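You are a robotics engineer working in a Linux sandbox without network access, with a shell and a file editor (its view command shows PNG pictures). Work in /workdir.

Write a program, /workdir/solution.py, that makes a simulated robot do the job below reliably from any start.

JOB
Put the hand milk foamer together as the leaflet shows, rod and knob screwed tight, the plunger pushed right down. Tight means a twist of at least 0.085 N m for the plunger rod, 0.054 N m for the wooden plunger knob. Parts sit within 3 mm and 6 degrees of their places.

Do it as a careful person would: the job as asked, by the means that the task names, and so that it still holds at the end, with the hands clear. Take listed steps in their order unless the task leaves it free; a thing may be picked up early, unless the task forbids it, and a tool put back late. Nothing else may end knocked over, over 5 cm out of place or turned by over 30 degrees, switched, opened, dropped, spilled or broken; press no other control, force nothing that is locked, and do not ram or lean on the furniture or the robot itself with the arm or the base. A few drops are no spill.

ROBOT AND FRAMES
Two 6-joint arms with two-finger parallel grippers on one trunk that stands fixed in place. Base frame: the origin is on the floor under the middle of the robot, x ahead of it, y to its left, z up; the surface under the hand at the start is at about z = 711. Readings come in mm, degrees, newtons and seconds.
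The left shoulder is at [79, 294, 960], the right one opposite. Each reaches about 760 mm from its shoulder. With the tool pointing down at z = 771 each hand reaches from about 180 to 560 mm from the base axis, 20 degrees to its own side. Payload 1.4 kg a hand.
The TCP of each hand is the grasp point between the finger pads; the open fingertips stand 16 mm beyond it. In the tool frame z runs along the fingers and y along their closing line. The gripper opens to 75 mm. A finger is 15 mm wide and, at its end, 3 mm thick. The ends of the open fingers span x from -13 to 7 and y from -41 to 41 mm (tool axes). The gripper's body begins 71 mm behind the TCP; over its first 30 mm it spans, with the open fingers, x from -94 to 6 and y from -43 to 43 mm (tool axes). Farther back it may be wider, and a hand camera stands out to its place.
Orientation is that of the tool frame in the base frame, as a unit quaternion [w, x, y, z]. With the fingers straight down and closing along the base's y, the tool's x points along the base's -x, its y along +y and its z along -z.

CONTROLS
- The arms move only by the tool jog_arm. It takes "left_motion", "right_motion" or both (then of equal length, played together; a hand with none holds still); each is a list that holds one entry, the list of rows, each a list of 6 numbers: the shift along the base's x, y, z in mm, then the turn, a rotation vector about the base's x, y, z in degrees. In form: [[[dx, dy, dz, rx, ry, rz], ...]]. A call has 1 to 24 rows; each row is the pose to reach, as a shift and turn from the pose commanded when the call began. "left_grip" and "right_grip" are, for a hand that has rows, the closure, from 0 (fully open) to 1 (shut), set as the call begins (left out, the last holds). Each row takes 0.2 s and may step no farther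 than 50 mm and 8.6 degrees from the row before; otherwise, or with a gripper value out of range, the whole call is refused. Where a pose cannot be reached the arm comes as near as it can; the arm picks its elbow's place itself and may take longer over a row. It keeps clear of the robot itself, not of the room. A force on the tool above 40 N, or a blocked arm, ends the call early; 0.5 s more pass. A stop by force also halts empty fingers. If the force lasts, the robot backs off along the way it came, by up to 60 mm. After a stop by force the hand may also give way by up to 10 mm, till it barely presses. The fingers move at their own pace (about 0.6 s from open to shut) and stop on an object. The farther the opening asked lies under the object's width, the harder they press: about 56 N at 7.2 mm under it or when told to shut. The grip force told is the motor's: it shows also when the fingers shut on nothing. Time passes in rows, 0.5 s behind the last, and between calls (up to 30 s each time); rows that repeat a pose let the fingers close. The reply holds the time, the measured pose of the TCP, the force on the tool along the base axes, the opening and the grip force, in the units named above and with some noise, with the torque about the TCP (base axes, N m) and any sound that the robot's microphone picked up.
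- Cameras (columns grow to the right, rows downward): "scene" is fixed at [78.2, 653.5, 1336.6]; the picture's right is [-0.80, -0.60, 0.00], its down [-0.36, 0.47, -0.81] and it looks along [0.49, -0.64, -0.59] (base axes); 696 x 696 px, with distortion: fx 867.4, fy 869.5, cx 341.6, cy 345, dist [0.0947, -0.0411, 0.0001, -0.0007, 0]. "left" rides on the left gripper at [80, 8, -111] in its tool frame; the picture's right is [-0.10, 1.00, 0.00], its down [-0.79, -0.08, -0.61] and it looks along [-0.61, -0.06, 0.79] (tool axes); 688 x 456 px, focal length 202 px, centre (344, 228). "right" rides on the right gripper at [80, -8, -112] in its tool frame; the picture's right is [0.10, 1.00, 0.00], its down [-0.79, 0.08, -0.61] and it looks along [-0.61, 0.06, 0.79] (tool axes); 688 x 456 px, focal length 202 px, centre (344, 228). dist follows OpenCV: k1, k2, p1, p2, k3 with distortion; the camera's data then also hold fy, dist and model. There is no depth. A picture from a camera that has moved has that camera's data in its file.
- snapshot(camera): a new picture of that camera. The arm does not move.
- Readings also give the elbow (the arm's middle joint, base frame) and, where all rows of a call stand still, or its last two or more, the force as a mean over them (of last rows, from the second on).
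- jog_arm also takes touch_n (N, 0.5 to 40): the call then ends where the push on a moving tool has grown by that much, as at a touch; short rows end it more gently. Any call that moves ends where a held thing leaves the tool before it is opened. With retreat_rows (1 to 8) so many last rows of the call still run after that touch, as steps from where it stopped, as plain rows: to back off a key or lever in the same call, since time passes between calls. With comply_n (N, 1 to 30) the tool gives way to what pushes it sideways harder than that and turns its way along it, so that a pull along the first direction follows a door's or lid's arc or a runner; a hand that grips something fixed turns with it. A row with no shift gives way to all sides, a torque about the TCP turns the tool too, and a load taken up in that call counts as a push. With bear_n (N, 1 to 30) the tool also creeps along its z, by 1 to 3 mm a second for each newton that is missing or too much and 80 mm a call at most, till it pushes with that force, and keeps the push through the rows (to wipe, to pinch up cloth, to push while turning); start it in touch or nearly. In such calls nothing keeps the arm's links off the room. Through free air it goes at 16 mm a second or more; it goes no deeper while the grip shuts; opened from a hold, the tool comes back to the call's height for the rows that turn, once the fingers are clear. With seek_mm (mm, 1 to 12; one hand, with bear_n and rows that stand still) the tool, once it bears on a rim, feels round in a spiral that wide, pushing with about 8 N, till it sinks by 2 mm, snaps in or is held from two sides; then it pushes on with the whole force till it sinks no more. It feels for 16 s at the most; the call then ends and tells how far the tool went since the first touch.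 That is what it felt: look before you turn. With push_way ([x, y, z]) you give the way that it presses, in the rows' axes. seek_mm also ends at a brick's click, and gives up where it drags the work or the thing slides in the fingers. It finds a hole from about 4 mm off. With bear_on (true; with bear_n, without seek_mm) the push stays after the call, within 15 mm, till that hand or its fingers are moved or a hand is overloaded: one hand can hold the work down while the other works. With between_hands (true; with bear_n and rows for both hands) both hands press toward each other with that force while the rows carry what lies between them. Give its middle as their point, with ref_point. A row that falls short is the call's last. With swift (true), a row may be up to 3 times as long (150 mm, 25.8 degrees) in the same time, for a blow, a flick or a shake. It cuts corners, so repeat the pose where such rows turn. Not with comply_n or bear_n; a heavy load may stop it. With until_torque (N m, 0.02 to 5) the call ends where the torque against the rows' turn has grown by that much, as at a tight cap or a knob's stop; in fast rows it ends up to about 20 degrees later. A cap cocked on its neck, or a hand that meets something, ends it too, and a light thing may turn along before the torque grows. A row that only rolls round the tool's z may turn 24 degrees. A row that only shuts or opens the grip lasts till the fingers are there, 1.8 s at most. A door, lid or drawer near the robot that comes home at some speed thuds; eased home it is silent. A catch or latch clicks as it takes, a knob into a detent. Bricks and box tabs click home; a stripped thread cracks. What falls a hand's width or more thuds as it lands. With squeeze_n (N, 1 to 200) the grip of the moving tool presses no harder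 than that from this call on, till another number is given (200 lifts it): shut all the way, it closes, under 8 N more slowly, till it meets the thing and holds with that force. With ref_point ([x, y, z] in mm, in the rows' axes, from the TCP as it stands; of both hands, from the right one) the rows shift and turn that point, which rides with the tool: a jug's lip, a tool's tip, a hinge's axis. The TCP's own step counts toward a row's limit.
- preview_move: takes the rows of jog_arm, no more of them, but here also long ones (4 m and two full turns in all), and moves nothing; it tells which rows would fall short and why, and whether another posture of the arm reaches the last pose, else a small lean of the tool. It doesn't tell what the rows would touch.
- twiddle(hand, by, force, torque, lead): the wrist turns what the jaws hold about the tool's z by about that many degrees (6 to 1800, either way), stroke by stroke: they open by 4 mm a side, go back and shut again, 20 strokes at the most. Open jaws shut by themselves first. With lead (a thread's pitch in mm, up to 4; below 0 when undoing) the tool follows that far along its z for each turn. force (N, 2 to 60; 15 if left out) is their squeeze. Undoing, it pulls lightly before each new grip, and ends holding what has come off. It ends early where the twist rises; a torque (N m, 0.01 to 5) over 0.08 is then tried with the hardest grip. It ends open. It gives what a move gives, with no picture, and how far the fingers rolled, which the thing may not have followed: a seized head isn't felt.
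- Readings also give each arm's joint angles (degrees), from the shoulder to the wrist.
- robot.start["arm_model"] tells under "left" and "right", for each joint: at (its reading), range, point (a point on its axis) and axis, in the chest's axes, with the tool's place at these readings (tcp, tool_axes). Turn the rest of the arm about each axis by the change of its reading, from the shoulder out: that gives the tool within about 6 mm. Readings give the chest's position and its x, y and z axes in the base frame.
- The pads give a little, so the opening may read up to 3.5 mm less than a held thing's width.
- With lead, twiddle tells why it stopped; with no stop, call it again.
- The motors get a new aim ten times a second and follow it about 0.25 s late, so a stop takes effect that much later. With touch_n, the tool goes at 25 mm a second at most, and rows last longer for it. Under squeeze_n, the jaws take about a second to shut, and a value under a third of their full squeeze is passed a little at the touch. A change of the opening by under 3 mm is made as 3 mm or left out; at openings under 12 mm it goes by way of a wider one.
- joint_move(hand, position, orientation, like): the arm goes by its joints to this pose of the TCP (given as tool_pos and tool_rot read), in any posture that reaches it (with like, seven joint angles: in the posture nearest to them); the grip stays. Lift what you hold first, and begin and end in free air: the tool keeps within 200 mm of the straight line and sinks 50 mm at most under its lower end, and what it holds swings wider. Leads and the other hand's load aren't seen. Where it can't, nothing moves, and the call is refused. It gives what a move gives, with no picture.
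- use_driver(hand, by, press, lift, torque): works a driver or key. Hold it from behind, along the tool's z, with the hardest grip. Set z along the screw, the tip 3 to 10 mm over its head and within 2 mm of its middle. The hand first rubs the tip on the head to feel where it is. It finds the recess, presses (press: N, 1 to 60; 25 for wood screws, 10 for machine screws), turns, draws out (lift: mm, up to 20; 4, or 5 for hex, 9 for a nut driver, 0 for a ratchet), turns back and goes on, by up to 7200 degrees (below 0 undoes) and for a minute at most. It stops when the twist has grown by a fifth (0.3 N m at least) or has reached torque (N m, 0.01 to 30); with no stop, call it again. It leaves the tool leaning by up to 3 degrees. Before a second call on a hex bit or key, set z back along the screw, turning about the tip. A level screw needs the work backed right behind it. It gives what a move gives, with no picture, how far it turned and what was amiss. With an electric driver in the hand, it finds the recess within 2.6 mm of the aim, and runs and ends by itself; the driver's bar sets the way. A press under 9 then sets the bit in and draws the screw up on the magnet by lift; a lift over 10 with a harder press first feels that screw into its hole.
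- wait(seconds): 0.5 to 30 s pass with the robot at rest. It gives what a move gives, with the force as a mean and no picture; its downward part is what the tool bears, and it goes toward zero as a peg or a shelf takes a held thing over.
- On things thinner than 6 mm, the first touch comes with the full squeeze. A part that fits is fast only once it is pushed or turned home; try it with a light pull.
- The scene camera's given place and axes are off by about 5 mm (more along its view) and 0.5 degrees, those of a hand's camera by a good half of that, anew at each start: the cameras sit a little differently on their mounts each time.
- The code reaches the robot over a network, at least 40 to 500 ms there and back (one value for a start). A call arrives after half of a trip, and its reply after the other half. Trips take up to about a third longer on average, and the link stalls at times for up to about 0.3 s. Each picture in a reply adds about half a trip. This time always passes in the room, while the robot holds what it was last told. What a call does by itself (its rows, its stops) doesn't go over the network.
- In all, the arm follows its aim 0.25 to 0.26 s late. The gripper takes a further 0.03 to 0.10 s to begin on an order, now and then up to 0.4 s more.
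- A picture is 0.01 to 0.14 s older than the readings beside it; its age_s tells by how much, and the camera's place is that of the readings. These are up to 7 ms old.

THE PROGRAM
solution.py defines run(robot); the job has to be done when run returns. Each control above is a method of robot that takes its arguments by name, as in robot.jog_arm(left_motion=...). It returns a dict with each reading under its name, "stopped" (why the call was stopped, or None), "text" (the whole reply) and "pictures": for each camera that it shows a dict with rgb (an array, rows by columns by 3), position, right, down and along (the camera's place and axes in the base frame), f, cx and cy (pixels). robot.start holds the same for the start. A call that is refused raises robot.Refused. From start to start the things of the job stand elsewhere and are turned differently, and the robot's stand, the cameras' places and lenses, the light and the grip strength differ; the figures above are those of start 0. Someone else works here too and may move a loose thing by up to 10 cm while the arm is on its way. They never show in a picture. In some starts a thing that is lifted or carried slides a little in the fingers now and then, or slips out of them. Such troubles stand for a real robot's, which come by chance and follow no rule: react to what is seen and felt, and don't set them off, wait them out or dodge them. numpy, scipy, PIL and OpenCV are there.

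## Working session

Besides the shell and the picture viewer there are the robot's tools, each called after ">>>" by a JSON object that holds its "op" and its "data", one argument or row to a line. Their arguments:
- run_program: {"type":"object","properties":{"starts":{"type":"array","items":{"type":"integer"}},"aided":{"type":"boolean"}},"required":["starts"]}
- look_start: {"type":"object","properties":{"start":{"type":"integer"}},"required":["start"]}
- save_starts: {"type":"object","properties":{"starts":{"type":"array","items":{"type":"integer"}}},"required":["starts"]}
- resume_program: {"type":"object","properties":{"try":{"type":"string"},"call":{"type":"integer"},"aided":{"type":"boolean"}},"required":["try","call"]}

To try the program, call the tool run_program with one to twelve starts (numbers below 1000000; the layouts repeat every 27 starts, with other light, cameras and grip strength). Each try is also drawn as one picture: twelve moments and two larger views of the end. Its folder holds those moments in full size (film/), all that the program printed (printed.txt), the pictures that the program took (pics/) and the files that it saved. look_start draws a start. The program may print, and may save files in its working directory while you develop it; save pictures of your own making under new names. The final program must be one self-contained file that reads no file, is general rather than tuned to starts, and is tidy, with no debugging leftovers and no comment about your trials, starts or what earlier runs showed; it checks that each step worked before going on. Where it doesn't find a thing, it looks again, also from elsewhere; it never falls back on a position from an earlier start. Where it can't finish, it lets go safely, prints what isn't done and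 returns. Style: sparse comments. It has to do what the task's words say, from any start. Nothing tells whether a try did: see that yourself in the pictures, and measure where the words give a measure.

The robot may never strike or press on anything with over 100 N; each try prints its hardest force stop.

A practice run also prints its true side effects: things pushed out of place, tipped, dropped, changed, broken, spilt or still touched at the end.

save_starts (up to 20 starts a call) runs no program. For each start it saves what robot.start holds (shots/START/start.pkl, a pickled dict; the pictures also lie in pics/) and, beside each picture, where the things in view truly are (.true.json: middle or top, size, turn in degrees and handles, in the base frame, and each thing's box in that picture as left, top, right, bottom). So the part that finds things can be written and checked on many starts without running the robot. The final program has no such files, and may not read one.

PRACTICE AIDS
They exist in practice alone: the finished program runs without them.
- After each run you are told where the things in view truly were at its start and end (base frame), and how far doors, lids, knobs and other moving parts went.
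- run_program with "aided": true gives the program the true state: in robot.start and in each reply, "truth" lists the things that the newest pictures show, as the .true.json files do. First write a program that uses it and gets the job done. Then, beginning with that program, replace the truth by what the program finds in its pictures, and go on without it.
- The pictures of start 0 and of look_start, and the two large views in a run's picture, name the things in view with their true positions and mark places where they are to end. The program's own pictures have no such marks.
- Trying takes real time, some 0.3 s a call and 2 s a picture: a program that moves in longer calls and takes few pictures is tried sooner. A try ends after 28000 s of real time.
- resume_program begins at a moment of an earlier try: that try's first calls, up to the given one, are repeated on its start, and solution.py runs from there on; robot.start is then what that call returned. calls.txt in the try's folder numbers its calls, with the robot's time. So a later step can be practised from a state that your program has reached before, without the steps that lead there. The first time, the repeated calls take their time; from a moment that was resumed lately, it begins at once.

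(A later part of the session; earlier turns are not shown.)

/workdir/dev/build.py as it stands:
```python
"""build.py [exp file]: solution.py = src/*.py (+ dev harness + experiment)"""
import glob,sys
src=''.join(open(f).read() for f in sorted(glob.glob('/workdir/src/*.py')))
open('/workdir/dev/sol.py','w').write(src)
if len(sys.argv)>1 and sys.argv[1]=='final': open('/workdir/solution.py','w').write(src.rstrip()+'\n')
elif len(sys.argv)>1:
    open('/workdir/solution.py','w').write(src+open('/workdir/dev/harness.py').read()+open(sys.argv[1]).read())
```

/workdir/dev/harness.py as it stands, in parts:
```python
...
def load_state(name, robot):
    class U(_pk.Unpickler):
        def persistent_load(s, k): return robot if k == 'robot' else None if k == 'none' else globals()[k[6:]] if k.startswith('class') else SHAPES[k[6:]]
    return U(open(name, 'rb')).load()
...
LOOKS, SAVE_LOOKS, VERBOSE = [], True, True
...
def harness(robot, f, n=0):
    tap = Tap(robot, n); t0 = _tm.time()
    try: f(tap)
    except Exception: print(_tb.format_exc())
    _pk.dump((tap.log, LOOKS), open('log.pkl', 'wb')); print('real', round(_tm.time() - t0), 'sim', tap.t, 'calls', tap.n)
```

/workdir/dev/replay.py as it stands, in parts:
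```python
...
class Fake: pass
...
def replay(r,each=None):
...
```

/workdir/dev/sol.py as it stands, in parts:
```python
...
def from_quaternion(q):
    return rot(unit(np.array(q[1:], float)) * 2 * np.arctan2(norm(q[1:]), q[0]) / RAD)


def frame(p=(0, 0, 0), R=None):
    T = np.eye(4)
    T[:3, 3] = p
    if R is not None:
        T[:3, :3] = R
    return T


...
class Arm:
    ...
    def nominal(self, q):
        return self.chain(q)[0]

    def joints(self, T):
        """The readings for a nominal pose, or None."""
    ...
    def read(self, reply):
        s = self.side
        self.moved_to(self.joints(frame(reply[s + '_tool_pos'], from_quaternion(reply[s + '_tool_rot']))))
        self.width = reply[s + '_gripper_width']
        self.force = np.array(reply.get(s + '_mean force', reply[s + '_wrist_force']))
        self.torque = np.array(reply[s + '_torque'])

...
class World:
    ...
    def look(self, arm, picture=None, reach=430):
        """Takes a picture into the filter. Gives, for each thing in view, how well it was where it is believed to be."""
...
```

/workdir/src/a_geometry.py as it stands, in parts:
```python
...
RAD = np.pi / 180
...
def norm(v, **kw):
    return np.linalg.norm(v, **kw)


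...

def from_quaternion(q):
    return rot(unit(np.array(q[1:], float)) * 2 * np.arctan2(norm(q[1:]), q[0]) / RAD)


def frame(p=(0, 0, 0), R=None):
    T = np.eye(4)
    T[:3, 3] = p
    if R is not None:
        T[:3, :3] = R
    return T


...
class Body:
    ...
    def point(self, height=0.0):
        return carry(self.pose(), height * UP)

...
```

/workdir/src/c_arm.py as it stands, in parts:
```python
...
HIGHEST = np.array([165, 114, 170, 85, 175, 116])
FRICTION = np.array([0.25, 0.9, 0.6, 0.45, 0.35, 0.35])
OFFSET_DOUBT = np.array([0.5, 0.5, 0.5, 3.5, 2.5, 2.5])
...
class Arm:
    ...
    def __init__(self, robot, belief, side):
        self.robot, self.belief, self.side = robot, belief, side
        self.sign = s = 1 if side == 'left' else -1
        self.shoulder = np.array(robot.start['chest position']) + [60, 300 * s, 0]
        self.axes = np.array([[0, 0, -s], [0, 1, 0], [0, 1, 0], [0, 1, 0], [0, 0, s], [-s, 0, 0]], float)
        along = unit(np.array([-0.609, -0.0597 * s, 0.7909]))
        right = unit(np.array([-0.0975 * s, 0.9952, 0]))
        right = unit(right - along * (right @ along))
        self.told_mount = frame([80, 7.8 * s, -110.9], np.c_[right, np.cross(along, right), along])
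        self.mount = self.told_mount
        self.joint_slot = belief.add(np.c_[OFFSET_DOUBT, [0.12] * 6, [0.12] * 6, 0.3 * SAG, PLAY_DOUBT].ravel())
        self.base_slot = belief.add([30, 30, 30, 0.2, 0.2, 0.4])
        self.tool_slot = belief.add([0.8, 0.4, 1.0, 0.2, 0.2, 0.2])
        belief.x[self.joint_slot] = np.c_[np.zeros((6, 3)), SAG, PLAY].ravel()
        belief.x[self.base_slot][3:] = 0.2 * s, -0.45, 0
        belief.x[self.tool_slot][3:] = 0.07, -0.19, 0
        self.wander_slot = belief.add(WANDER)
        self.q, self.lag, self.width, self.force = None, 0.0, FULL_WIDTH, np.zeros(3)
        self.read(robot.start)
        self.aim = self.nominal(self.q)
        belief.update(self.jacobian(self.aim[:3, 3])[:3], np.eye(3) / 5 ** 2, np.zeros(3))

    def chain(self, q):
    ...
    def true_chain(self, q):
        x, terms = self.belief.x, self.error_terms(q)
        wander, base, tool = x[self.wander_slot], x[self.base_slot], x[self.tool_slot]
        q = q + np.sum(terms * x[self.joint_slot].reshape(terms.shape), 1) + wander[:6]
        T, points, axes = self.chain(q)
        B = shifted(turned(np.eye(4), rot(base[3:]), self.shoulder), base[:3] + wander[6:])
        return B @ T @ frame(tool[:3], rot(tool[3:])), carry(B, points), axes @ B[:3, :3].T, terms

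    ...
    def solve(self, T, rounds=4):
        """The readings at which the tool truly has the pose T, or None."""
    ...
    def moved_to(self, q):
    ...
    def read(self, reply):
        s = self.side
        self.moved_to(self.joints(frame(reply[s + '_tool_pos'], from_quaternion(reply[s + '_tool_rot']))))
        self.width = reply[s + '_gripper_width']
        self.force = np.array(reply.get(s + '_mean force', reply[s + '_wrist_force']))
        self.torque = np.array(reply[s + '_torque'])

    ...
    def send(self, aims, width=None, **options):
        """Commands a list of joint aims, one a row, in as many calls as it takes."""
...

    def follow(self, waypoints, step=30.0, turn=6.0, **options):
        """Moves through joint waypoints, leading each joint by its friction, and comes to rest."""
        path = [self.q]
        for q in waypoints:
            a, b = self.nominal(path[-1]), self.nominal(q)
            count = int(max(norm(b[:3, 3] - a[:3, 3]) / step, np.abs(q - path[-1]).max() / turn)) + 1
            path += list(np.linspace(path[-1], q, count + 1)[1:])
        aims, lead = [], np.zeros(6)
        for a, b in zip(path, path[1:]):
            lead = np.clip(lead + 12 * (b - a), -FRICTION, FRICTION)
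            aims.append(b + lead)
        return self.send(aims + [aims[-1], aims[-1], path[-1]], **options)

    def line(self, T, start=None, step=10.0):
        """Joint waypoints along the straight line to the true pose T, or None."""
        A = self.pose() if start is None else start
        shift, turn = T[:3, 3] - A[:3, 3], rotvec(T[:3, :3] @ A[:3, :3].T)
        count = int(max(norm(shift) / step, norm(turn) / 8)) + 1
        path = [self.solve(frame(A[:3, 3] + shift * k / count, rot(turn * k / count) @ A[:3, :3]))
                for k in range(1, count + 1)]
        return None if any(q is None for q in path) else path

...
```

```bash
cd /workdir; cat dev/e3.py dev/e4.py dev/off.py dev/replay.py dev/tr.py; python3 dev/tr.py; ls runs/011_start8 runs/011_start8/* | head -80
```

```text
HOLD={'black disc':(2.5,(-2,0,10),52),'red disc':(2.5,(-2,0,10),52),'spacer':(6,(-2,0,11),18),'rod':(112,(0,0,2),6),'lid':(20,(-2,0,10),22),'knob':(13.5,(0,0,6),27),'beaker':(98,(-2,0,2),60),'plate':(6,(-2,0,12),52),'holder':(24,(-2,0,4),67.5)}
def survey(w):
    for arm in w.arms:
        pics=[arm.picture(w.robot.start['pictures'][arm.side])]; s=arm.sign
        for p,yaw,pit in (([400,230*s,960],-15*s,25),([380,170*s,960],-45*s,10),([380,300*s,960],20*s,30)):
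            arm.follow([arm.joints(frame(p,attitude(yaw,pit)))]); pics.append(arm.picture())
        print('calib',w.calibrate(arm,pics),arm.mount[:3,3]-arm.told_mount[:3,3])
        if s>0: init_from_truth(w,w.robot.truth)
        for p in pics[1:]: arm.moved_to(p.q); w.look(arm,p)
        arm.follow([arm.joints(frame([300,330*s,960],attitude(0,10)))])
def refind(w,arm,b):
    for k in range(3):
        if w.look(arm).get(b.name,0)>.45: return k>0
        T=true_pose(w.robot.truth,b.name); print('refind',b.name,T[:3,3]); b.put(None,T,[2,2,.1,.1,.1,2])
    raise Trouble('lost')
def goto(arm,T,tol=1.,tries=3,step=6):
    for k in range(tries):
        e=T[:3,3]-arm.pose()[:3,3]
        if norm(e)<tol: break
        arm.slide(T,step); print('   goto',e,'->',T[:3,3]-arm.pose()[:3,3])
def take(w,arm,name,pitches=(0,),squeeze=25,hold=None):
    b=w[name]; h,pad,d=hold or HOLD[name]; width=min(75,d+22)
    for k in range(3):
        st=w.stances(arm,b.point(h),pitches,(0,45),pad,width=width,between=[b]); m,pitch,T=st[0]; rel=T[:3,3]-b.point()
        print('take',name,'merit',round(m,1),'pitch',pitch,'q',arm.solve(T))
        w.travel(arm,shifted(T,45*UP),width=width)
        if not refind(w,arm,b): break
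    T[:3,3]=b.point()+rel; arm.slide(shifted(T,14*UP)); w.look(arm); T[:3,3]=b.point()+rel; goto(arm,T,1.5); w.look(arm)
    arm.grip(0,squeeze_n=squeeze); print('   width',arm.width,arm.force)
    b.hand_to(arm); b.loosen([1.5,1.5,1.5,1.5,2,1],h); print('   in hand',b.local()[:3,3],b.local()[:3,2])
    arm.slide(shifted(arm.pose(),22*UP),6); w.look(arm); print('   in hand',b.local()[:3,3],b.local()[:3,2],np.sqrt(np.diag(b.doubt(arm))),arm.width)
    return pitch
def over(w,b,target,h,gap,arm):
    """tool pose that stands b upright, its base gap above the target's height h"""
    T=turned(arm.pose(),swing(b.pose()[:3,2],target.pose()[:3,2]),b.point())
    return shifted(T,target.point(h+gap)-b.point())
def bring(w,arm,b,target,h,gap,pitch):
    L=b.local(); st=w.stances(arm,target.point(h+gap),(pitch,),(-gap-20,0),L[:3,3]); T=st[0][2]
    T=turned(T,swing((T@L)[:3,2],UP),target.point(h+gap)); w.travel(arm,T)
def rel(b,t,h): return carry(inverse(t.pose()),b.point())-h*UP
def exp(robot):
    w=World(robot); survey(w); L=w.left; P=w['plate']; D=w['black disc']
    w.travel(L,w.stances(L,P.point(70),(0,))[0][2]); refind(w,L,P); w.look(L); refind(w,L,P)
    checkpoint(w,'surveyed')
    pit=take(w,L,'black disc'); checkpoint(w,'held')
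    bring(w,L,D,P,37,20,pit); refind(w,L,P)
    for gap in(10,4,4):
        goto(L,over(w,D,P,37,gap,L),.7,2); w.look(L); print(rel(D,P,37),np.sqrt(np.diag(D.doubt(P))))
    checkpoint(w,'over')
def run(robot): harness(robot,exp)
HOLD={'black disc':(2.5,(-2,0,10),52),'red disc':(2.5,(-2,0,10),52),'spacer':(6,(-2,0,11),18),'rod':(112,(0,0,2),6),'lid':(20,(-2,0,10),22),'knob':(13.5,(0,0,6),27),'beaker':(98,(-2,0,2),60),'plate':(6,(-2,0,12),52),'holder':(24,(-2,0,4),67.5)}
def survey(w):
    for arm in w.arms:
        pics=[arm.picture(w.robot.start['pictures'][arm.side])]; s=arm.sign
        for p,yaw,pit in (([400,230*s,960],-15*s,25),([380,170*s,960],-45*s,10),([380,300*s,960],20*s,30)):
            arm.follow([arm.joints(frame(p,attitude(yaw,pit)))]); pics.append(arm.picture())
        print('calib',w.calibrate(arm,pics),arm.mount[:3,3]-arm.told_mount[:3,3])
        if s>0: init_from_truth(w,w.robot.truth)
        for p in pics[1:]: arm.moved_to(p.q); w.look(arm,p)
        arm.follow([arm.joints(frame([300,330*s,960],attitude(0,10)))])
def refind(w,arm,b):
    for k in range(3):
        if w.look(arm).get(b.name,0)>.45: return k>0
        T=true_pose(w.robot.truth,b.name); print('refind',b.name,T[:3,3]); b.put(None,T,[2,2,.1,.1,.1,2])
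    raise Trouble('lost')
def goto(arm,T,tol=1.,tries=3,step=6):
    for k in range(tries):
        e=T[:3,3]-arm.pose()[:3,3]
        if norm(e)<tol: break
        arm.slide(T,step); print('   goto',e,'->',T[:3,3]-arm.pose()[:3,3])
def take(w,arm,name,pitches=(0,),squeeze=25,hold=None):
    b=w[name]; h,pad,d=hold or HOLD[name]; width=min(75,d+22)
    for k in range(3):
        st=w.stances(arm,b.point(h),pitches,(0,45),pad,width=width,between=[b]); m,pitch,T=st[0]; rel=T[:3,3]-b.point()
        print('take',name,'merit',round(m,1),'pitch',pitch,'q',arm.solve(T))
        w.travel(arm,shifted(T,45*UP),width=width)
        if not refind(w,arm,b): break
    T[:3,3]=b.point()+rel; arm.slide(shifted(T,14*UP)); w.look(arm); T[:3,3]=b.point()+rel; goto(arm,T,1.5); w.look(arm)
    arm.grip(0,squeeze_n=squeeze); print('   width',arm.width,arm.force)
    b.hand_to(arm); b.loosen([1.5,1.5,1.5,1.5,2,1],h); print('   in hand',b.local()[:3,3],b.local()[:3,2])
    arm.slide(shifted(arm.pose(),22*UP),6); w.look(arm); print('   in hand',b.local()[:3,3],b.local()[:3,2],np.sqrt(np.diag(b.doubt(arm))),arm.width)
    return pitch
def over(w,b,target,h,gap,arm):
    """tool pose that stands b upright, its base gap above the target's height h"""
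    T=turned(arm.pose(),swing(b.pose()[:3,2],target.pose()[:3,2]),b.point())
    return shifted(T,target.point(h+gap)-b.point())
def bring(w,arm,b,target,h,gap,pitch):
    L=b.local(); st=w.stances(arm,target.point(h+gap),(pitch,),(-gap-20,0),L[:3,3]); T=st[0][2]
    T=turned(T,swing((T@L)[:3,2],UP),target.point(h+gap)); w.travel(arm,T)
def rel(b,t,h): return carry(inverse(t.pose()),b.point())-h*UP
def exp(robot):
    w=load_state('/workdir/runs/011_start8/cp40.pkl',robot); L=w.left; rng=np.random.default_rng(0)
    L.slide(shifted(L.pose(),40*UP)); L.send([L.q]*6); q0=L.q.copy(); out=[]
    for mode in('p1','p3','ramp'):
      for k in range(60):
        q=L.q.copy(); a=rng.uniform(.3,1.9,6)*np.array([.3,1,.6,.45,.35,.35])*np.where(rng.random(6)<.5+np.clip((q0-q)/4,-.5,.5),1,-1)
        use=np.array([1,1,0,0,1,0] if k%3==0 else [0,1,0,1,1,1] if k%3==1 else [1,0,1,0,0,1]); a*=use
        if mode=='p1': a*=1.3
        L.send({'p1':[q+a],'p3':[q+a]*3,'ramp':[q+a*t for t in(.4,.6,.75,.9,1,1)]}[mode]+[q+0*a]*(mode=='p1')+[q+.4*a]*(mode!='p1')); out.append((mode,a,L.q-q))
    _pk.dump(out,open('resp.pkl','wb'))
def run(robot): harness(robot,exp,40)
"""offline helpers: load a saved look, rerun it, draw overlays"""
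import glob,json,sys,os
from PIL import Image
os.system('python3 /workdir/dev/build.py')
exec(open('/workdir/dev/sol.py').read()+open('/workdir/dev/harness.py').read())
SAVE_LOOKS=False
def rundir(r): return glob.glob('/workdir/runs/%03d_start%s'%(int(str(r).split(':')[0]),(str(r).split(':')+['*'])[1]))[0]
def shot(r,n,side):
    files=sorted(glob.glob(f'{rundir(r)}/pics/*_{side}.png'),key=lambda f:int(os.path.basename(f).split('_')[0]))
    ns=[e[0] for e in _pk.load(open(rundir(r)+'/log.pkl','rb'))[0] if e[1]=='snapshot' and e[2]['camera']==side]
    f=(files[0] if n==0 else files[len(files)-len(ns)+ns.index(n)])[:-4]; d=json.load(open(f+'.json')); d={k:np.array(v) if isinstance(v,list) else v for k,v in d.items()}
    d['rgb']=np.array(Image.open(f+'.png').convert('RGB')); return d
def looks(r): return sorted((int(os.path.basename(f)[4:].split('_')[0]),f[:-4].split('_')[-1]) for f in glob.glob(rundir(r)+'/look*.pkl'))
def state(r,n,side=None):
    f=glob.glob(f'{rundir(r)}/look{n}_{side or "*"}.pkl')[0]; w,side,n=load_state(f,None)
    arm=w.left if side=='left' else w.right; p=Picture(shot(r,n,side)); p.mask_hand(arm.mount,arm.width); p.n=n
    return w,arm,p
def overlay(w,arm,p,box=None,k=1,mask=False,dots=True,gain=1):
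    x0,y0,x1,y1=box or (0,0,688,456)
    im=np.clip(p.tone*gain,0,255).astype(np.uint8)
    if mask: im=im.copy(); im[p.free==0,2]=160
    M=np.array([[k,0,-k*x0+(k-1)/2],[0,k,-k*y0+(k-1)/2]],float)
    im=cv2.warpAffine(im,M,(int(k*(x1-x0)),int(k*(y1-y0))),flags=cv2.INTER_CUBIC)
    oth=[(b,b.pose()) for b in w.present()]; cam=arm.camera()
    if dots:
      for b,T in oth:
        rows,_=w.edges_of(b,T,cam,p,oth)
        for u in p.project(rows[:,:3]): cv2.circle(im,tuple(int(v) for v in (M@[*u,1])*16),int(16*(.6 if k<2 else 1)),(0,255,0),-1,cv2.LINE_AA,4)
    return im
def sheet(ims,labels,cols,name='/workdir/view/a.png'):
    ims=[cv2.putText(np.ascontiguousarray(a.copy()),str(l),(5,18),0,0.6,(255,255,0),2) for a,l in zip(ims,labels)]
    H=max(a.shape[0] for a in ims);W=max(a.shape[1] for a in ims)
    ims=[np.pad(a,((0,H-a.shape[0]),(0,W-a.shape[1]),(0,0))) for a in ims]
    while len(ims)%cols: ims.append(ims[0]*0)
    Image.fromarray(np.vstack([np.hstack(ims[i:i+cols]) for i in range(0,len(ims),cols)])).save(name)
if __name__=='__main__':
    # off.py run n,n,n [zoom] [nodots]
    r=sys.argv[1]; k=float(sys.argv[3]) if len(sys.argv)>3 else 1; ims=[];L=[]
    for n in sys.argv[2].split(','):
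        w,arm,p=state(r,int(n)); w.look(arm,p)
        h=int(220/k); box=None if k==1 else (344-h,200-h,344+h,200+h)
        ims.append(overlay(w,arm,p,box,k,mask=k==1,dots=len(sys.argv)<5)[::-1,::-1]);L.append(n)
    sheet(ims,L,2 if k==1 else 3)
"""replay the looks of e2-type runs with the current code; returns records"""
exec(open('/workdir/dev/off.py').read().split("if __name__")[0])
VERBOSE=False
class Fake: pass
def truth_of(s):
    T={}
    for k in (s,s+27):
      for f in glob.glob(f'/workdir/shots/{k}/pics/*.true.json'):
        for t in json.load(open(f))['things']: T.setdefault(t['name'],t)
    return T
def replay(r,each=None):
    s=int(rundir(r).split('start')[1]); rb=Fake(); rb.n=0; rb.start=_pk.load(open(f'/workdir/shots/{s}/start.pkl','rb')); log,L=_pk.load(open(rundir(r)+'/log.pkl','rb'))
    w=World(rb); k=0; pics={'left':[],'right':[]}
    for arm in w.arms: pics[arm.side].append(arm.picture(rb.start['pictures'][arm.side]))
    init_from_truth(w,truth_of(s))
    for n,name,kw,rep in log:
        arm=w.left if 'left_motion' in kw or kw.get('camera')=='left' else w.right
        if name=='jog_arm': arm.read(rep); continue
        p=arm.picture(shot(r,n,arm.side)); p.n=n
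        if len(pics[arm.side])<4:
            pics[arm.side].append(p)
            if len(pics[arm.side])==4: w.calibrate(arm,pics[arm.side])
            continue
        c=arm.camera(); seen=w.look(arm,p); LOOKS[-1]['inn']=arm.camera()[:3,3]-c[:3,3]
        if each: each(w,arm,p,seen)
    return w
import json,glob
names=["copper beaker holder","foamer beaker","plunger foot plate","black mesh disc","red mesh disc","blue spacer","copper foamer lid","plunger rod","wooden plunger knob","bamboo plant"]
allv={}
for s in range(40):
    T={}
    for f in glob.glob(f'shots/{s}/pics/*.true.json'):
        for t in json.load(open(f))['things']:
            T[t['name']]=t
    for n in T: allv.setdefault(n,set()).add((tuple(T[n]['size']),tuple(T[n]['foot_top_z'])))
    print(s,' '.join((f"{n.split()[-1][:4]}({T[n]['centre'][0]:.0f},{T[n]['centre'][1]:.0f}"+(f",{T[n]['yaw']:.0f}" if 'holder' in n else '')+")") if n in T else '-' for n in names))
for n in allv: print(n,list(allv[n])[:5])
0 hold(563,164,-8) beak(513,299) plat(420,278) disc(422,25) disc(423,-67) spac(409,109) lid(520,59) rod(565,-12) knob(467,-151) plan(630,-137)
1 hold(614,17,145) beak(614,177) plat(496,32) disc(504,-105) disc(495,-197) spac(483,118) lid(510,221) rod(618,-87) knob(512,-292) -
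2 hold(538,85,172) beak(560,194) plat(433,84) disc(475,-85) disc(473,-177) spac(409,-133) lid(443,183) rod(600,-99) knob(491,-269) plan(630,-237)
3 hold(519,171,2) beak(549,261) plat(416,205) disc(430,84) disc(429,-8) spac(518,339) lid(453,300) rod(553,60) knob(440,-135) -
4 hold(610,-7,123) beak(651,181) plat(492,17) disc(479,-94) disc(499,-184) spac(570,171) lid(465,144) rod(610,-111) knob(509,-274) -
5 hold(556,39,90) beak(601,218) plat(447,138) disc(445,26) disc(457,-65) spac(534,124) lid(477,236) rod(581,-60) knob(422,-247) plan(630,-187)
6 hold(602,150,-3) beak(617,248) plat(493,240) disc(494,83) disc(492,-9) spac(507,176) lid(479,364) rod(604,65) knob(497,-192) -
7 hold(617,137,-4) beak(582,250) plat(481,191) disc(479,84) disc(484,-8) spac(559,64) lid(478,325) rod(661,56) knob(509,-135) plan(680,-87)
8 hold(520,152,-153) beak(501,298) plat(407,156) disc(383,54) disc(400,-37) spac(469,58) lid(391,293) rod(475,-7) knob(386,-133) plan(580,-137)
9 hold(560,89,-57) beak(597,217) plat(450,76) disc(456,-78) disc(456,-170) spac(397,166) lid(474,223) rod(585,-61) knob(450,-349) plan(630,-187)
10 hold(533,55,88) beak(539,181) plat(405,88) disc(410,15) disc(401,-77) spac(385,143) lid(430,219) rod(531,-51) knob(421,-179) plan(580,-187)
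11 hold(542,257,-151) beak(654,352) plat(605,144) disc(484,62) disc(483,-30) spac(486,161) lid(534,366) rod(584,41) knob(497,-169) -
12 hold(548,99,92) beak(518,278) plat(431,136) disc(421,38) disc(419,-54) spac(371,118) lid(420,254) rod(497,1) knob(411,-119) plan(580,-137)
13 hold(564,43,128) beak(597,165) plat(453,99) disc(446,-127) disc(444,-219) spac(389,-37) lid(451,193) rod(523,-64) knob(514,-379) plan(630,-237)
14 hold(563,-23,-176) beak(445,202) plat(441,41) disc(426,-94) disc(423,-186) spac(558,200) lid(558,101) rod(561,-109) knob(478,-310) plan(630,-237)
15 hold(540,30,81) beak(569,203) plat(434,83) disc(459,-95) disc(464,-187) spac(509,185) lid(424,256) rod(565,-62) knob(436,-291) plan(630,-187)
16 hold(531,51,-125) beak(536,228) plat(416,111) disc(399,-74) disc(408,-166) spac(454,164) lid(409,242) rod(516,-57) knob(377,-270) plan(580,-187)
17 hold(574,-12,-41) beak(591,104) plat(421,-24) disc(451,-105) disc(447,-197) spac(480,47) lid(425,143) rod(565,-112) knob(454,-349) plan(630,-237)
18 hold(505,-57,-79) beak(448,57) plat(383,-73) disc(409,-171) disc(404,-263) spac(551,-144) lid(422,164) rod(494,-155) knob(431,-363) plan(580,-287)
19 hold(576,56,-16) beak(572,219) plat(441,99) disc(456,-52) disc(462,-143) spac(384,-168) lid(471,196) rod(549,-36) knob(395,-219) plan(630,-187)
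20 hold(584,96,-70) beak(561,216) plat(422,58) disc(450,-40) disc(464,-131) spac(486,40) lid(448,192) rod(558,-31) knob(469,-204) -
21 hold(501,-67,-31) beak(507,131) plat(389,17) disc(398,-131) disc(398,-223) spac(347,-65) lid(405,157) rod(515,-162) knob(368,-331) plan(580,-287)
22 hold(526,43,107) beak(537,159) plat(358,58) disc(410,-82) disc(390,-172) spac(501,-75) lid(423,152) rod(560,-69) knob(411,-333) plan(580,-237)
23 hold(555,93,-8) beak(567,197) plat(460,180) disc(445,55) disc(451,-36) spac(570,283) lid(464,284) rod(532,-9) knob(462,-194) plan(630,-137)
24 hold(553,66,18) beak(539,216) plat(431,27) disc(482,-89) disc(476,-181) spac(610,-35) lid(435,206) rod(556,-101) knob(470,-287) plan(630,-237)
25 hold(614,87,176) beak(644,207) plat(493,164) disc(510,20) disc(499,-71) spac(523,96) lid(511,276) rod(618,-4) knob(495,-149) -
26 hold(633,48,-65) beak(576,207) plat(488,117) disc(486,-31) disc(486,-123) spac(537,35) lid(486,251) rod(613,-61) knob(496,-188) -
27 hold(563,164,-8) beak(513,299) plat(420,278) disc(422,25) disc(423,-67) spac(409,109) lid(520,59) rod(565,-12) knob(467,-151) plan(630,-137)
28 hold(614,17,145) beak(614,177) plat(496,32) disc(504,-105) disc(495,-197) spac(483,118) lid(510,221) rod(618,-87) knob(512,-292) plan(680,-237)
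29 hold(538,85,172) beak(560,194) plat(433,84) disc(475,-85) disc(473,-177) spac(409,-133) lid(443,183) rod(600,-99) knob(491,-269) plan(630,-237)
30 hold(519,170,2) beak(549,261) plat(416,205) disc(430,84) disc(429,-8) spac(518,339) lid(453,300) rod(553,60) knob(440,-135) plan(630,-87)
31 hold(610,-7,123) beak(651,181) plat(492,17) disc(479,-94) disc(499,-184) spac(570,171) lid(465,144) rod(610,-111) knob(509,-274) plan(680,-237)
32 hold(556,39,90) beak(601,218) plat(447,138) disc(445,26) disc(457,-65) spac(534,124) lid(477,236) rod(581,-60) knob(422,-247) plan(630,-187)
33 hold(602,150,-3) beak(617,248) plat(493,241) disc(494,84) disc(492,-8) spac(507,176) lid(479,364) rod(604,65) knob(497,-192) plan(680,-87)
34 hold(617,137,-4) beak(582,250) plat(481,191) disc(479,84) disc(484,-8) spac(559,64) lid(478,325) rod(661,56) knob(509,-135) plan(680,-87)
35 hold(520,152,-153) beak(501,298) plat(407,156) disc(383,54) disc(400,-37) spac(469,58) lid(391,293) rod(475,-7) knob(386,-133) plan(580,-137)
36 hold(560,89,-57) beak(597,217) plat(450,76) disc(456,-78) disc(456,-170) spac(397,166) lid(474,223) rod(585,-61) knob(450,-349) -
37 hold(533,55,88) beak(539,181) plat(405,88) disc(410,15) disc(401,-77) spac(385,143) lid(430,219) rod(531,-51) knob(421,-179) plan(580,-187)
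38 hold(542,257,-151) beak(654,352) plat(605,144) disc(484,62) disc(483,-30) spac(486,161) lid(534,366) rod(584,41) knob(497,-169) plan(680,-87)
39 hold(548,99,92) beak(518,278) plat(431,136) disc(421,38) disc(419,-54) spac(371,118) lid(420,254) rod(497,1) knob(411,-119) plan(580,-137)
copper beaker holder [((103.0, 68.0, 95.0), (711.0, 806.0))]
foamer beaker [((60.0, 60.0, 115.0), (711.0, 826.0))]
plunger foot plate [((52.0, 52.0, 37.0), (711.0, 748.0))]
black mesh disc [((52.0, 52.0, 5.0), (733.0, 738.0))]
blue spacer [((18.0, 18.0, 10.0), (711.0, 721.0))]
red mesh disc [((52.0, 52.0, 5.0), (733.0, 738.0))]
copper foamer lid [((61.0, 61.0, 26.0), (711.0, 737.0))]
plunger rod [((14.0, 14.0, 133.0), (717.0, 850.0))]
wooden plunger knob [((27.0, 27.0, 25.0), (711.0, 736.0))]
disc rest [((150.0, 50.0, 30.0), (711.0, 741.0))]
pebble [((17.0, 15.0, 10.0), (793.0, 803.0)), ((17.0, 15.0, 9.0), (793.0, 802.0)), ((17.0, 15.0, 11.0), (793.0, 804.0))]
rod stand [((46.0, 46.0, 22.0), (711.0, 733.0))]
bamboo plant [((201.0, 178.0, 614.0), (711.0, 1324.0))]
leaflet [((420.0, 193.0, 265.0), (711.0, 976.0))]
runs/011_start8/calls.txt
runs/011_start8/cp18.pkl
runs/011_start8/cp29.pkl
runs/011_start8/cp40.pkl
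runs/011_start8/film.png
runs/011_start8/log.pkl
runs/011_start8/look11_right.pkl
runs/011_start8/look13_right.pkl
runs/011_start8/look16_left.pkl
runs/011_start8/look17_left.pkl
runs/011_start8/look18_left.pkl
runs/011_start8/look20_left.pkl
runs/011_start8/look22_left.pkl
runs/011_start8/look26_left.pkl
runs/011_start8/look29_left.pkl
runs/011_start8/look2_left.pkl
runs/011_start8/look31_left.pkl
runs/011_start8/look34_left.pkl
runs/011_start8/look37_left.pkl
runs/011_start8/look40_left.pkl
runs/011_start8/look4_left.pkl
runs/011_start8/look6_left.pkl
runs/011_start8/look9_right.pkl
runs/011_start8/printed.txt
runs/011_start8/solution.py

runs/011_start8:
calls.txt
cp18.pkl
cp29.pkl
cp40.pkl
film
film.png
log.pkl
look11_right.pkl
look13_right.pkl
look16_left.pkl
look17_left.pkl
look18_left.pkl
look20_left.pkl
look22_left.pkl
look26_left.pkl
look29_left.pkl
look2_left.pkl
look31_left.pkl
look34_left.pkl
look37_left.pkl
look40_left.pkl
look4_left.pkl
look6_left.pkl
look9_right.pkl
pics
printed.txt
solution.py

runs/011_start8/film:
00_0s.png
01_6s.png
02_14s.png
03_20s.png
04_27s.png
05_32s.png
06_37s.png
07_44s.png
08_50s.png
09_56s.png
10_61s.png
11_65s.png

runs/011_start8/pics:
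000_left.json
000_left.png
000_right.json
000_right.png
000_scene.json
000_scene.png
002_left.json
002_left.png
005_left.json
005_left.png
```

View /workdir/start0/pics/000_scene.png

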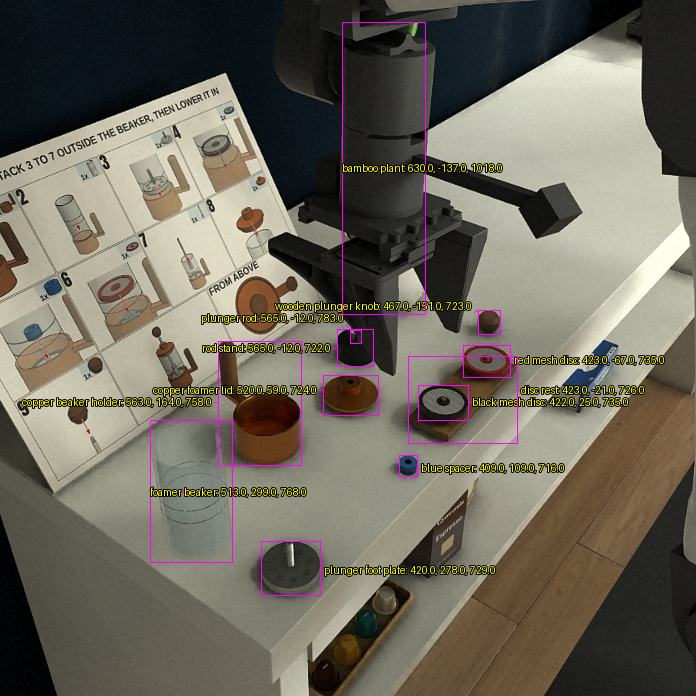

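```bash
cd /workdir; cat runs/011_start8/pics/002_left.json; python3 - <<'E'
import pickle
log,L=pickle.load(open('runs/011_start8/log.pkl','rb'))
n,name,kw,r=[e for e in log if e[1]=='jog_arm'][-1]
print({k:v for k,v in r.items() if k not in('truth','text')})
print(r['text'])
E
cat runs/011_start8/printed.txt | tail -32
```

```text
{"position": [286.3, 268.8, 1027.8], "right": [0.3417, 0.9387, 0.0441], "down": [0.4132, -0.1922, 0.8901], "along": [0.8441, -0.286, -0.4536], "f": 202.4, "cx": 344.0, "cy": 228.0, "age_s": 0.055}{'stopped': None, 'time': 64.3, 'left_tool_pos': [406.5, 164.8, 765.9], 'left_tool_rot': [-0.062, 0.192, 0.979, -0.01], 'left_wrist_force': [0.4, 0.0, -0.7], 'left_torque': [0.01, 0.02, 0.0], 'left_gripper_width': 51.2, 'left_grip_force': 22.6, 'left_joint angles': [20.5, 51.2, 0.0, 82.6, 53.0, 87.7, -1.8], 'left_elbow': [271.0, 221.2, 1125.8], 'right_tool_pos': [300.7, -329.7, 959.7], 'right_tool_rot': [0.085, 0.001, 0.996, 0.001], 'right_wrist_force': [-0.2, 0.1, -0.3], 'right_torque': [0.0, -0.02, 0.0], 'right_gripper_width': 75.0, 'right_grip_force': 0.1, 'right_joint angles': [-6.7, -5.7, 0.0, 113.8, 62.3, 88.8, -6.5], 'right_elbow': [54.2, -299.1, 1223.0], "left joints allow a turn about the tool's z of": [120.0, -120.0], 'chest position': [0.0, 0.0, 959.9], 'chest axes': [[1.0, 0.0, 0.0], [0.0, 1.0, 0.0], [0.0, 0.0, 1.0]]}
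time: 64.3
left_tool_pos: [406.5, 164.8, 765.9]
left_tool_rot: [-0.062, 0.192, 0.979, -0.01]
left_wrist_force: [0.4, 0.0, -0.7]
left_torque: [0.01, 0.02, 0.0]
left_gripper_width: 51.2
left_grip_force: 22.6
left_joint angles: [20.5, 51.2, 0.0, 82.6, 53.0, 87.7, -1.8]
left_elbow: [271.0, 221.2, 1125.8]
right_tool_pos: [300.7, -329.7, 959.7]
right_tool_rot: [0.085, 0.001, 0.996, 0.001]
right_wrist_force: [-0.2, 0.1, -0.3]
right_torque: [0.0, -0.02, 0.0]
right_gripper_width: 75.0
right_grip_force: 0.1
right_joint angles: [-6.7, -5.7, 0.0, 113.8, 62.3, 88.8, -6.5]
right_elbow: [54.2, -299.1, 1223.0]
left joints allow a turn about the tool's z of: [120.0, -120.0]
chest position: [0.0, 0.0, 959.9]
chest axes: [[1.0, 0.0, 0.0], [0.0, 1.0, 0.0], [0.0, 0.0, 1.0]]
  look[13] r red d:0.92 knob:1.00
  look[16] l lid:0.85 holde:0.69 plate:0.76 black:0.92 red d:0.98 knob:1.00 handl:0.67 rod:0.39 beake:0.59
  look[17] l lid:0.87 plate:0.80 holde:0.73 black:0.93 red d:0.98 knob:1.00 handl:0.68 rod:0.45 beake:0.62
  look[18] l lid:0.85 plate:0.77 holde:0.72 black:0.93 red d:0.97 knob:1.00 rod:0.67 handl:0.65 beake:0.64
== checkpoint 18 surveyed t=32.2
take black disc merit 16.7 pitch 0 q [ 37.89  56.92  75.37  54.26  87.91 -38.83]
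  look[20] l holde:0.98 plate:0.69 black:0.93 red d:0.92 knob:1.00 space:1.00 handl:0.37
  look[22] l plate:0.69 black:0.92 red d:0.96 space:0.98 rod:0.32 handl:0.33
   goto [  1.79  -1.87 -12.31] -> [-1.95  1.8  -0.46]
   goto [-1.95  1.8  -0.46] -> [ 1.51 -0.97  0.98]
   goto [ 1.51 -0.97  0.98] -> [ 0.26  0.1  -0.19]
  look[26] l plate:0.68 black:0.92 red d:0.94 space:0.94 rod:0.30 handl:0.28
   width 51.2 [-0.17  0.03  0.03]
   in hand [-2.67  0.28 11.68] [ 0. -0. -1.]
  look[29] l plate:0.69 holde:0.76 red d:0.97 space:1.00 stand:0.74 rod:0.28 handl:0.40 black:0.96
   in hand [-2.88 -0.02 12.12] [ 0.  0. -1.] [0.12 0.37 0.52 0.37 0.33 2.24] 51.2
== checkpoint 29 held t=49.7
  look[31] l black:0.92 lid:0.79 holde:0.88 plate:0.60 red d:0.95 knob:1.00 handl:0.63 rod:0.70 beake:0.68
   goto [ 2.65  0.98 -7.7 ] -> [ 3.13 -1.08  2.37]
   goto [ 3.13 -1.08  2.37] -> [-0.82  0.22  0.89]
  look[34] l black:0.88 lid:0.78 plate:0.46 holde:0.59 red d:0.97 knob:1.00 rod:0.76 handl:0.65 beake:0.66
[0.2  0.56 9.45] [0.25 0.16 0.36 0.22 0.24 3.  ]
   goto [-0.49 -0.27 -5.44] -> [ 0.93 -0.85  1.46]
   goto [ 0.93 -0.85  1.46] -> [ 0.92 -0.66  0.43]
  look[37] l black:0.87 lid:0.80 plate:0.44 red d:0.99 knob:1.00 rod:0.75 handl:0.54 beake:0.66
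[-1.54 -0.56  3.84] [0.22 0.16 0.33 0.19 0.21 3.  ]
   goto [ 1.49 -0.58  0.16] -> [ 0.03 -0.61  1.23]
   goto [ 0.03 -0.61  1.23] -> [0.9  0.07 1.39]
  look[40] l black:0.87 lid:0.82 plate:0.58 red d:0.99 knob:1.00 rod:0.70 handl:0.56 beake:0.69
[-1.43 -0.59  3.11] [0.21 0.15 0.3  0.18 0.19 3.  ]
== checkpoint 40 over t=64.3
real 60 sim 64.3 calls 40
```

```bash
cd /workdir; cat > dev/t1.py <<'E'
exec(open('/workdir/dev/replay.py').read())
rb=Fake(); rb.start=_pk.load(open('/workdir/shots/8/start.pkl','rb')); w=World(rb); a=w.left
log,L=_pk.load(open('runs/013_start8/log.pkl','rb'))
D=[];P=[]
for n,name,kw,r in log:
    if name!='jog_arm': continue
    q=a.joints(frame(r['left_tool_pos'],from_quaternion(r['left_tool_rot']))); j=np.delete(r['left_joint angles'],2)
    D.append(q-j); P.append(a.nominal(j)[:3,3]-r['left_tool_pos'])
D=np.array(D);P=np.array(P); np.set_printoptions(precision=3); print(D.mean(0),D.std(0),P.mean(0),P.std(0))
print(rb.start['chest position'], np.array([r['chest position'] for n,name,kw,r in log if name=='jog_arm']).std(0))
E
python3 dev/t1.py
```

```text
[-0.001 -0.01  -0.011  0.017 -0.003 -0.011] [0.037 0.058 0.082 0.078 0.048 0.054] [-0.025  0.004 -0.111] [0.229 0.228 0.203]
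[0.0, 0.0, 959.9] [0. 0. 0.]
```

```bash
cd /workdir; python3 - <<'E'
s=open('src/c_arm.py').read()
s=s.replace("FRICTION = np.array([0.25, 0.9, 0.6, 0.45, 0.35, 0.35])","FRICTION = np.array([0.23, 0.9, 0.32, 0.18, 0.3, 0.25])")
s=s.replace("self.shoulder = np.array(robot.start['chest position']) + [60, 300 * s, 0]","self.shoulder = np.round(robot.start['chest position']) + [60, 300 * s, 0]")
s=s.replace("""        self.read(robot.start)
""","""        self.lead = np.array([-FRICTION, FRICTION])
        self.read(robot.start)
""")
s=s.replace("""        self.moved_to(self.joints(frame(reply[s + '_tool_pos'], from_quaternion(reply[s + '_tool_rot']))))
""","""        q = np.delete(reply[s + '_joint angles'], 2)
        T, points, axes = self.chain(q)
        J = RAD * np.cross(axes, T[:3, 3] - points)
        self.moved_to(q + J @ np.linalg.solve(J.T @ J + 3 * np.eye(3), reply[s + '_tool_pos'] - T[:3, 3]))
""")
a=s.index("    def follow(self"); b=s.index("    def line(self")
s=s[:a]+'''    def leading(self, way):
        """How far each joint's aim has to lie ahead for it to move that way (-1 to 1) against its friction."""
        return self.lead.mean(0) + way * (self.lead[1] - self.lead[0]) / 2

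    def follow(self, waypoints, step=30.0, turn=6.0, **options):
        """Moves through joint waypoints and comes to rest."""
        path = [self.q]
        for q in waypoints:
            a, b = self.nominal(path[-1]), self.nominal(q)
            count = int(max(norm(b[:3, 3] - a[:3, 3]) / step, np.abs(q - path[-1]).max() / turn)) + 1
            path += list(np.linspace(path[-1], q, count + 1)[1:])
        aims, way = [], np.zeros(6)
        for a, b in zip(path, path[1:]):
            way = np.clip(way + 25 * (b - a), -1, 1)
            aims.append(b + self.leading(way))
        return self.send(aims + [aims[-1]] * 3 + [path[-1] + self.leading(0.3 * way)], **options)

    def nudge(self, change, learn=True, **options):
        """Moves the joints by a little, and learns their friction from where they stop."""
        start, way = self.q, np.sign(change) * (np.abs(change) > 0.02)
        aims = [start + change * t + self.leading(way * u) for t, u in ((0, 0.8), (0.4, 1), (0.8, 1), (1, 1), (1, 1), (1, 1))]
        reply = self.send(aims + [start + change + self.leading(0.3 * way)], **options)
        for j in np.flatnonzero(way * learn):
            self.lead[int(way[j] > 0), j] += 0.35 * np.clip((start + change - self.q)[j], -0.3, 0.3)
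        return reply

    def rates(self, at):
        """The shift of a point and the turn for one degree of each joint, as columns."""
        _, points, axes, _ = self.true_chain(self.q)
        return np.c_[RAD * np.cross(axes, at - points), axes].T

'''+s[b:]
open('src/c_arm.py','w').write(s)
s=open('src/a_geometry.py').read()
a=s.index("def from_quaternion"); b=s.index("def frame(")
open('src/a_geometry.py','w').write(s[:a]+s[b:])
E
cat > dev/x5.py <<'E'
def fine(arm,at,e,turn=np.zeros(3),joints=(1,3,4,5)):
    J=arm.rates(at)[:,joints]; W=np.array([1,1,.5,.15,.15,0]); A=J*W[:,None]; b=np.r_[e,turn]*W
    reg=np.array([1,.1,1,.1,.1,.03])[list(joints)]
    dq=np.zeros(6); dq[list(joints)]=np.linalg.solve(A.T@A+np.diag(reg**2),A.T@b); return dq
def exp(robot):
    w=load_state('/workdir/runs/011_start8/cp40.pkl',robot); L=w.left; rng=np.random.default_rng(0); P=w['plate']; D=w['black disc']
    for a in w.arms: a.lead=np.array([-FRICTION,FRICTION])
    global VERBOSE; VERBOSE=False; out=[]
    for k in range(24):
        off=np.r_[rng.uniform(-1,1,2)*(.8 if k%2 else 1.6),0]
        for it in range(8):
            v=L.rates(D.point())[:3,1]; v=v/-v[2]
            gap=D.point()[2]-P.point(37)[2]; hit=D.point()+v*gap-P.point(37)
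            if norm(hit-off)<.3 and .7<gap<3:
                if it and looked: break
                w.look(L); looked=True; continue
            looked=False
            e=P.point(37)+off-v*1.8-D.point(); dq=fine(L,D.point(),e); q=L.q; L.nudge(dq); print('     nudge',e,dq,L.q-q-dq)
        w.look(L); gap=D.point()[2]-P.point(37)[2]; hit=D.point()+v*gap-P.point(37)
        r=-L.rates(D.point())[2,1]; q=L.q; dq=np.eye(6)[1]*(gap+4)/r; L.nudge(dq,False); f=L.force; w.look(L); e=D.point()-P.point(37)
        print(k,'it',it,'gap %.1f'%gap,'hit',hit[:2],'after',e,'dq',L.q-q,'F',f,'plate',P.point()[:2]); out.append((hit,e))
        L.nudge(np.eye(6)[1]*(e[2]-2)/r,False); w.look(L)
    print(L.lead); _pk.dump(out,open('peck.pkl','wb'))
def run(robot): harness(robot,exp,40)
E
cat dev/x_common.py dev/x5.py > dev/e5.py; python3 dev/build.py dev/e5.py
```

```text
(no output)
```

>>> {"op": "resume_program", "data": {
  "try": "011_start8",
  "call": 40,
  "aided": true
}}

```text
start 8: the program ran to its end; ended at 513 s after 305 calls; force stops 0; side effects: hf coarse is still touched; picture: runs/014_start8/film.png
truly, at the start (base frame, mm): copper beaker holder middle [520.0, 152.0, 758.0], turned -153.0 degrees; foamer beaker middle [501.0, 298.0, 768.0], turned -171.0 degrees; plunger foot plate middle [407.0, 156.0, 729.0], turned -41.0 degrees; black mesh disc middle [383.0, 54.0, 735.0], turned -80.0 degrees; blue spacer middle [469.0, 58.0, 716.0], turned 48.0 degrees; red mesh disc middle [400.0, -37.0, 735.0], turned -80.0 degrees; copper foamer lid middle [391.0, 293.0, 724.0], turned 114.0 degrees; plunger rod middle [475.0, -7.0, 783.0], turned -82.0 degrees; wooden plunger knob middle [386.0, -133.0, 723.0], turned 153.0 degrees; disc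 rest middle [391.0, 9.0, 726.0], turned -80.0 degrees; pebble middle [524.0, -142.0, 798.0], turned 42.0 degrees; pebble middle [538.0, -100.0, 797.0], turned -4.0 degrees; bamboo plant middle [580.0, -137.0, 1018.0], turned -80.0 degrees; rod stand middle [475.0, -7.0, 722.0], turned -82.0 degrees; pebble middle [538.0, -160.0, 797.0], turned -70.0 degrees; pebble middle [560.0, -93.0, 798.0], turned -12.0 degrees
truly, at the end (base frame, mm): copper beaker holder middle [520.0, 152.0, 758.0], turned -153.0 degrees; foamer beaker middle [501.0, 298.0, 768.0], turned -171.0 degrees; plunger foot plate middle [404.0, 158.0, 729.0], turned -41.0 degrees; black mesh disc middle [406.0, 156.0, 753.0], turned -24.0 degrees; blue spacer middle [469.0, 58.0, 716.0], turned 48.0 degrees; red mesh disc middle [400.0, -36.0, 735.0], turned -80.0 degrees; copper foamer lid middle [391.0, 293.0, 724.0], turned 114.0 degrees; plunger rod middle [475.0, -7.0, 783.0], turned -82.0 degrees; wooden plunger knob middle [386.0, -133.0, 723.0], turned 153.0 degrees; disc rest middle [391.0, 9.0, 726.0], turned -80.0 degrees; rod stand middle [475.0, -7.0, 722.0], turned -82.0 degrees; pebble middle [538.0, -100.0, 797.0], turned -4.0 degrees; leaflet middle [704.0, 138.0, 844.0], turned -90.0 degrees; pebble middle [560.0, -93.0, 798.0], turned -12.0 degrees; pebble middle [582.0, -100.0, 798.0], turned -73.0 degrees; bamboo plant middle [580.0, -137.0, 1018.0], turned -80.0 degrees
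 -0.11] [ 0.1   0.02  0.01 -0.02  0.17  0.11]
     nudge [ 0.34 -0.22 -0.17] [ 0.    0.03  0.   -0.12 -0.02  0.02] [ 0.01  0.07 -0.08 -0.05 -0.15  0.05]
     nudge [-0.35  0.66  0.12] [ 0.   -0.03  0.    0.15  0.13 -0.11] [ 0.01 -0.09 -0.04  0.03 -0.03  0.01]
     nudge [ 0.21  0.02 -0.92] [ 0.    0.15  0.   -0.17  0.03 -0.01] [-0.07  0.03 -0.07 -0.1  -0.01  0.02]
     nudge [-0.81  0.2  -0.11] [ 0.    0.    0.    0.19 -0.03  0.02] [ 0.02 -0.01  0.01  0.22 -0.08 -0.01]
21 it 7 gap 1.8 hit [-1.58  0.14] after [-1.45 -0.17  1.14] dq [ 0.06  0.04  0.06  0.04  0.06 -0.02] F [-0.3  0.4  2.6] plate [406.66 156.34]
     nudge [ 1.63  0.93 -1.32] [ 0.    0.24  0.   -0.46  0.4  -0.31] [-0.03 -0.09 -0.16 -0.07 -0.2   0.07]
     nudge [-1.47  1.22 -1.28] [ 0.    0.17  0.    0.27  0.17 -0.09] [ 0.14 -0.02  0.02  0.13  0.11 -0.2 ]
     nudge [ 0.57 -0.4   0.01] [ 0.    0.01  0.   -0.16 -0.05  0.02] [-0.08 -0.    0.01  0.07 -0.12 -0.03]
     nudge [ 0.41 -0.01  0.07] [ 0.   -0.    0.   -0.08  0.04 -0.04] [ 0.05  0.01  0.04 -0.07  0.04 -0.06]
     nudge [ 0.45 -0.62 -0.04] [ 0.    0.02  0.   -0.16 -0.12  0.07] [ 0.11  0.11 -0.22  0.29  0.12  0.04]
     nudge [ 0.54 -0.62  0.  ] [ 0.    0.01  0.   -0.18 -0.11  0.06] [ 0.03  0.12 -0.26  0.32  0.11  0.04]
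22 it 7 gap 1.8 hit [-0.91  1.81] after [-0.46  1.46  1.19] dq [-0.04  0.06  0.04 -0.04  0.03  0.05] F [-0.9  1.   0.7] plate [406.66 156.35]
     nudge [ 0.55 -1.57 -0.19] [ 0.    0.05  0.   -0.29 -0.36  0.22] [ 0.04  0.14 -0.27 -0.01  0.16 -0.04]
     nudge [-1.55  0.09 -0.1 ] [ 0.   -0.02  0.    0.35 -0.13  0.09] [ 0.07  0.04 -0.02 -0.07  0.15 -0.09]
     nudge [-0.41 -0.22  0.14] [ 0.   -0.03  0.    0.09 -0.1   0.07] [-0.06 -0.05  0.07  0.22 -0.12 -0.06]
     nudge [ 1.31 -0.31  0.08] [ 0.    0.01  0.   -0.31  0.05 -0.04] [ 0.01  0.01  0.08 -0.48  0.09  0.03]
     nudge [-1.48  0.34  0.1 ] [ 0.   -0.05  0.    0.38 -0.06  0.04] [ 0.03 -0.04 -0.06 -0.09 -0.15 -0.04]
     nudge [-0.7   0.82 -0.55] [ 0.    0.07  0.    0.16  0.14 -0.09] [ 0.04 -0.11 -0.01  0.15 -0.16  0.09]
     nudge [ 0.37  0.54 -0.68] [ 0.    0.11  0.   -0.13  0.18 -0.11] [-0.05 -0.06  0.04 -0.26 -0.05 -0.09]
     nudge [-0.98  0.4  -0.39] [0.   0.04 0.   0.21 0.   0.  ] [ 0.01 -0.01 -0.01 -0.03 -0.01 -0.  ]
23 it 7 gap 2.1 hit [-1.    0.47] after [-0.42  0.18  1.35] dq [-0.04  0.03  0.16 -0.18  0.04 -0.01] F [-0.3  0.1  2.6] plate [406.66 156.36]
[[-0.23 -0.88 -0.32 -0.28 -0.34 -0.43]
 [ 0.23  0.62  0.32  0.18  0.27  0.16]]
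real 722 sim 513.1 calls 345
```

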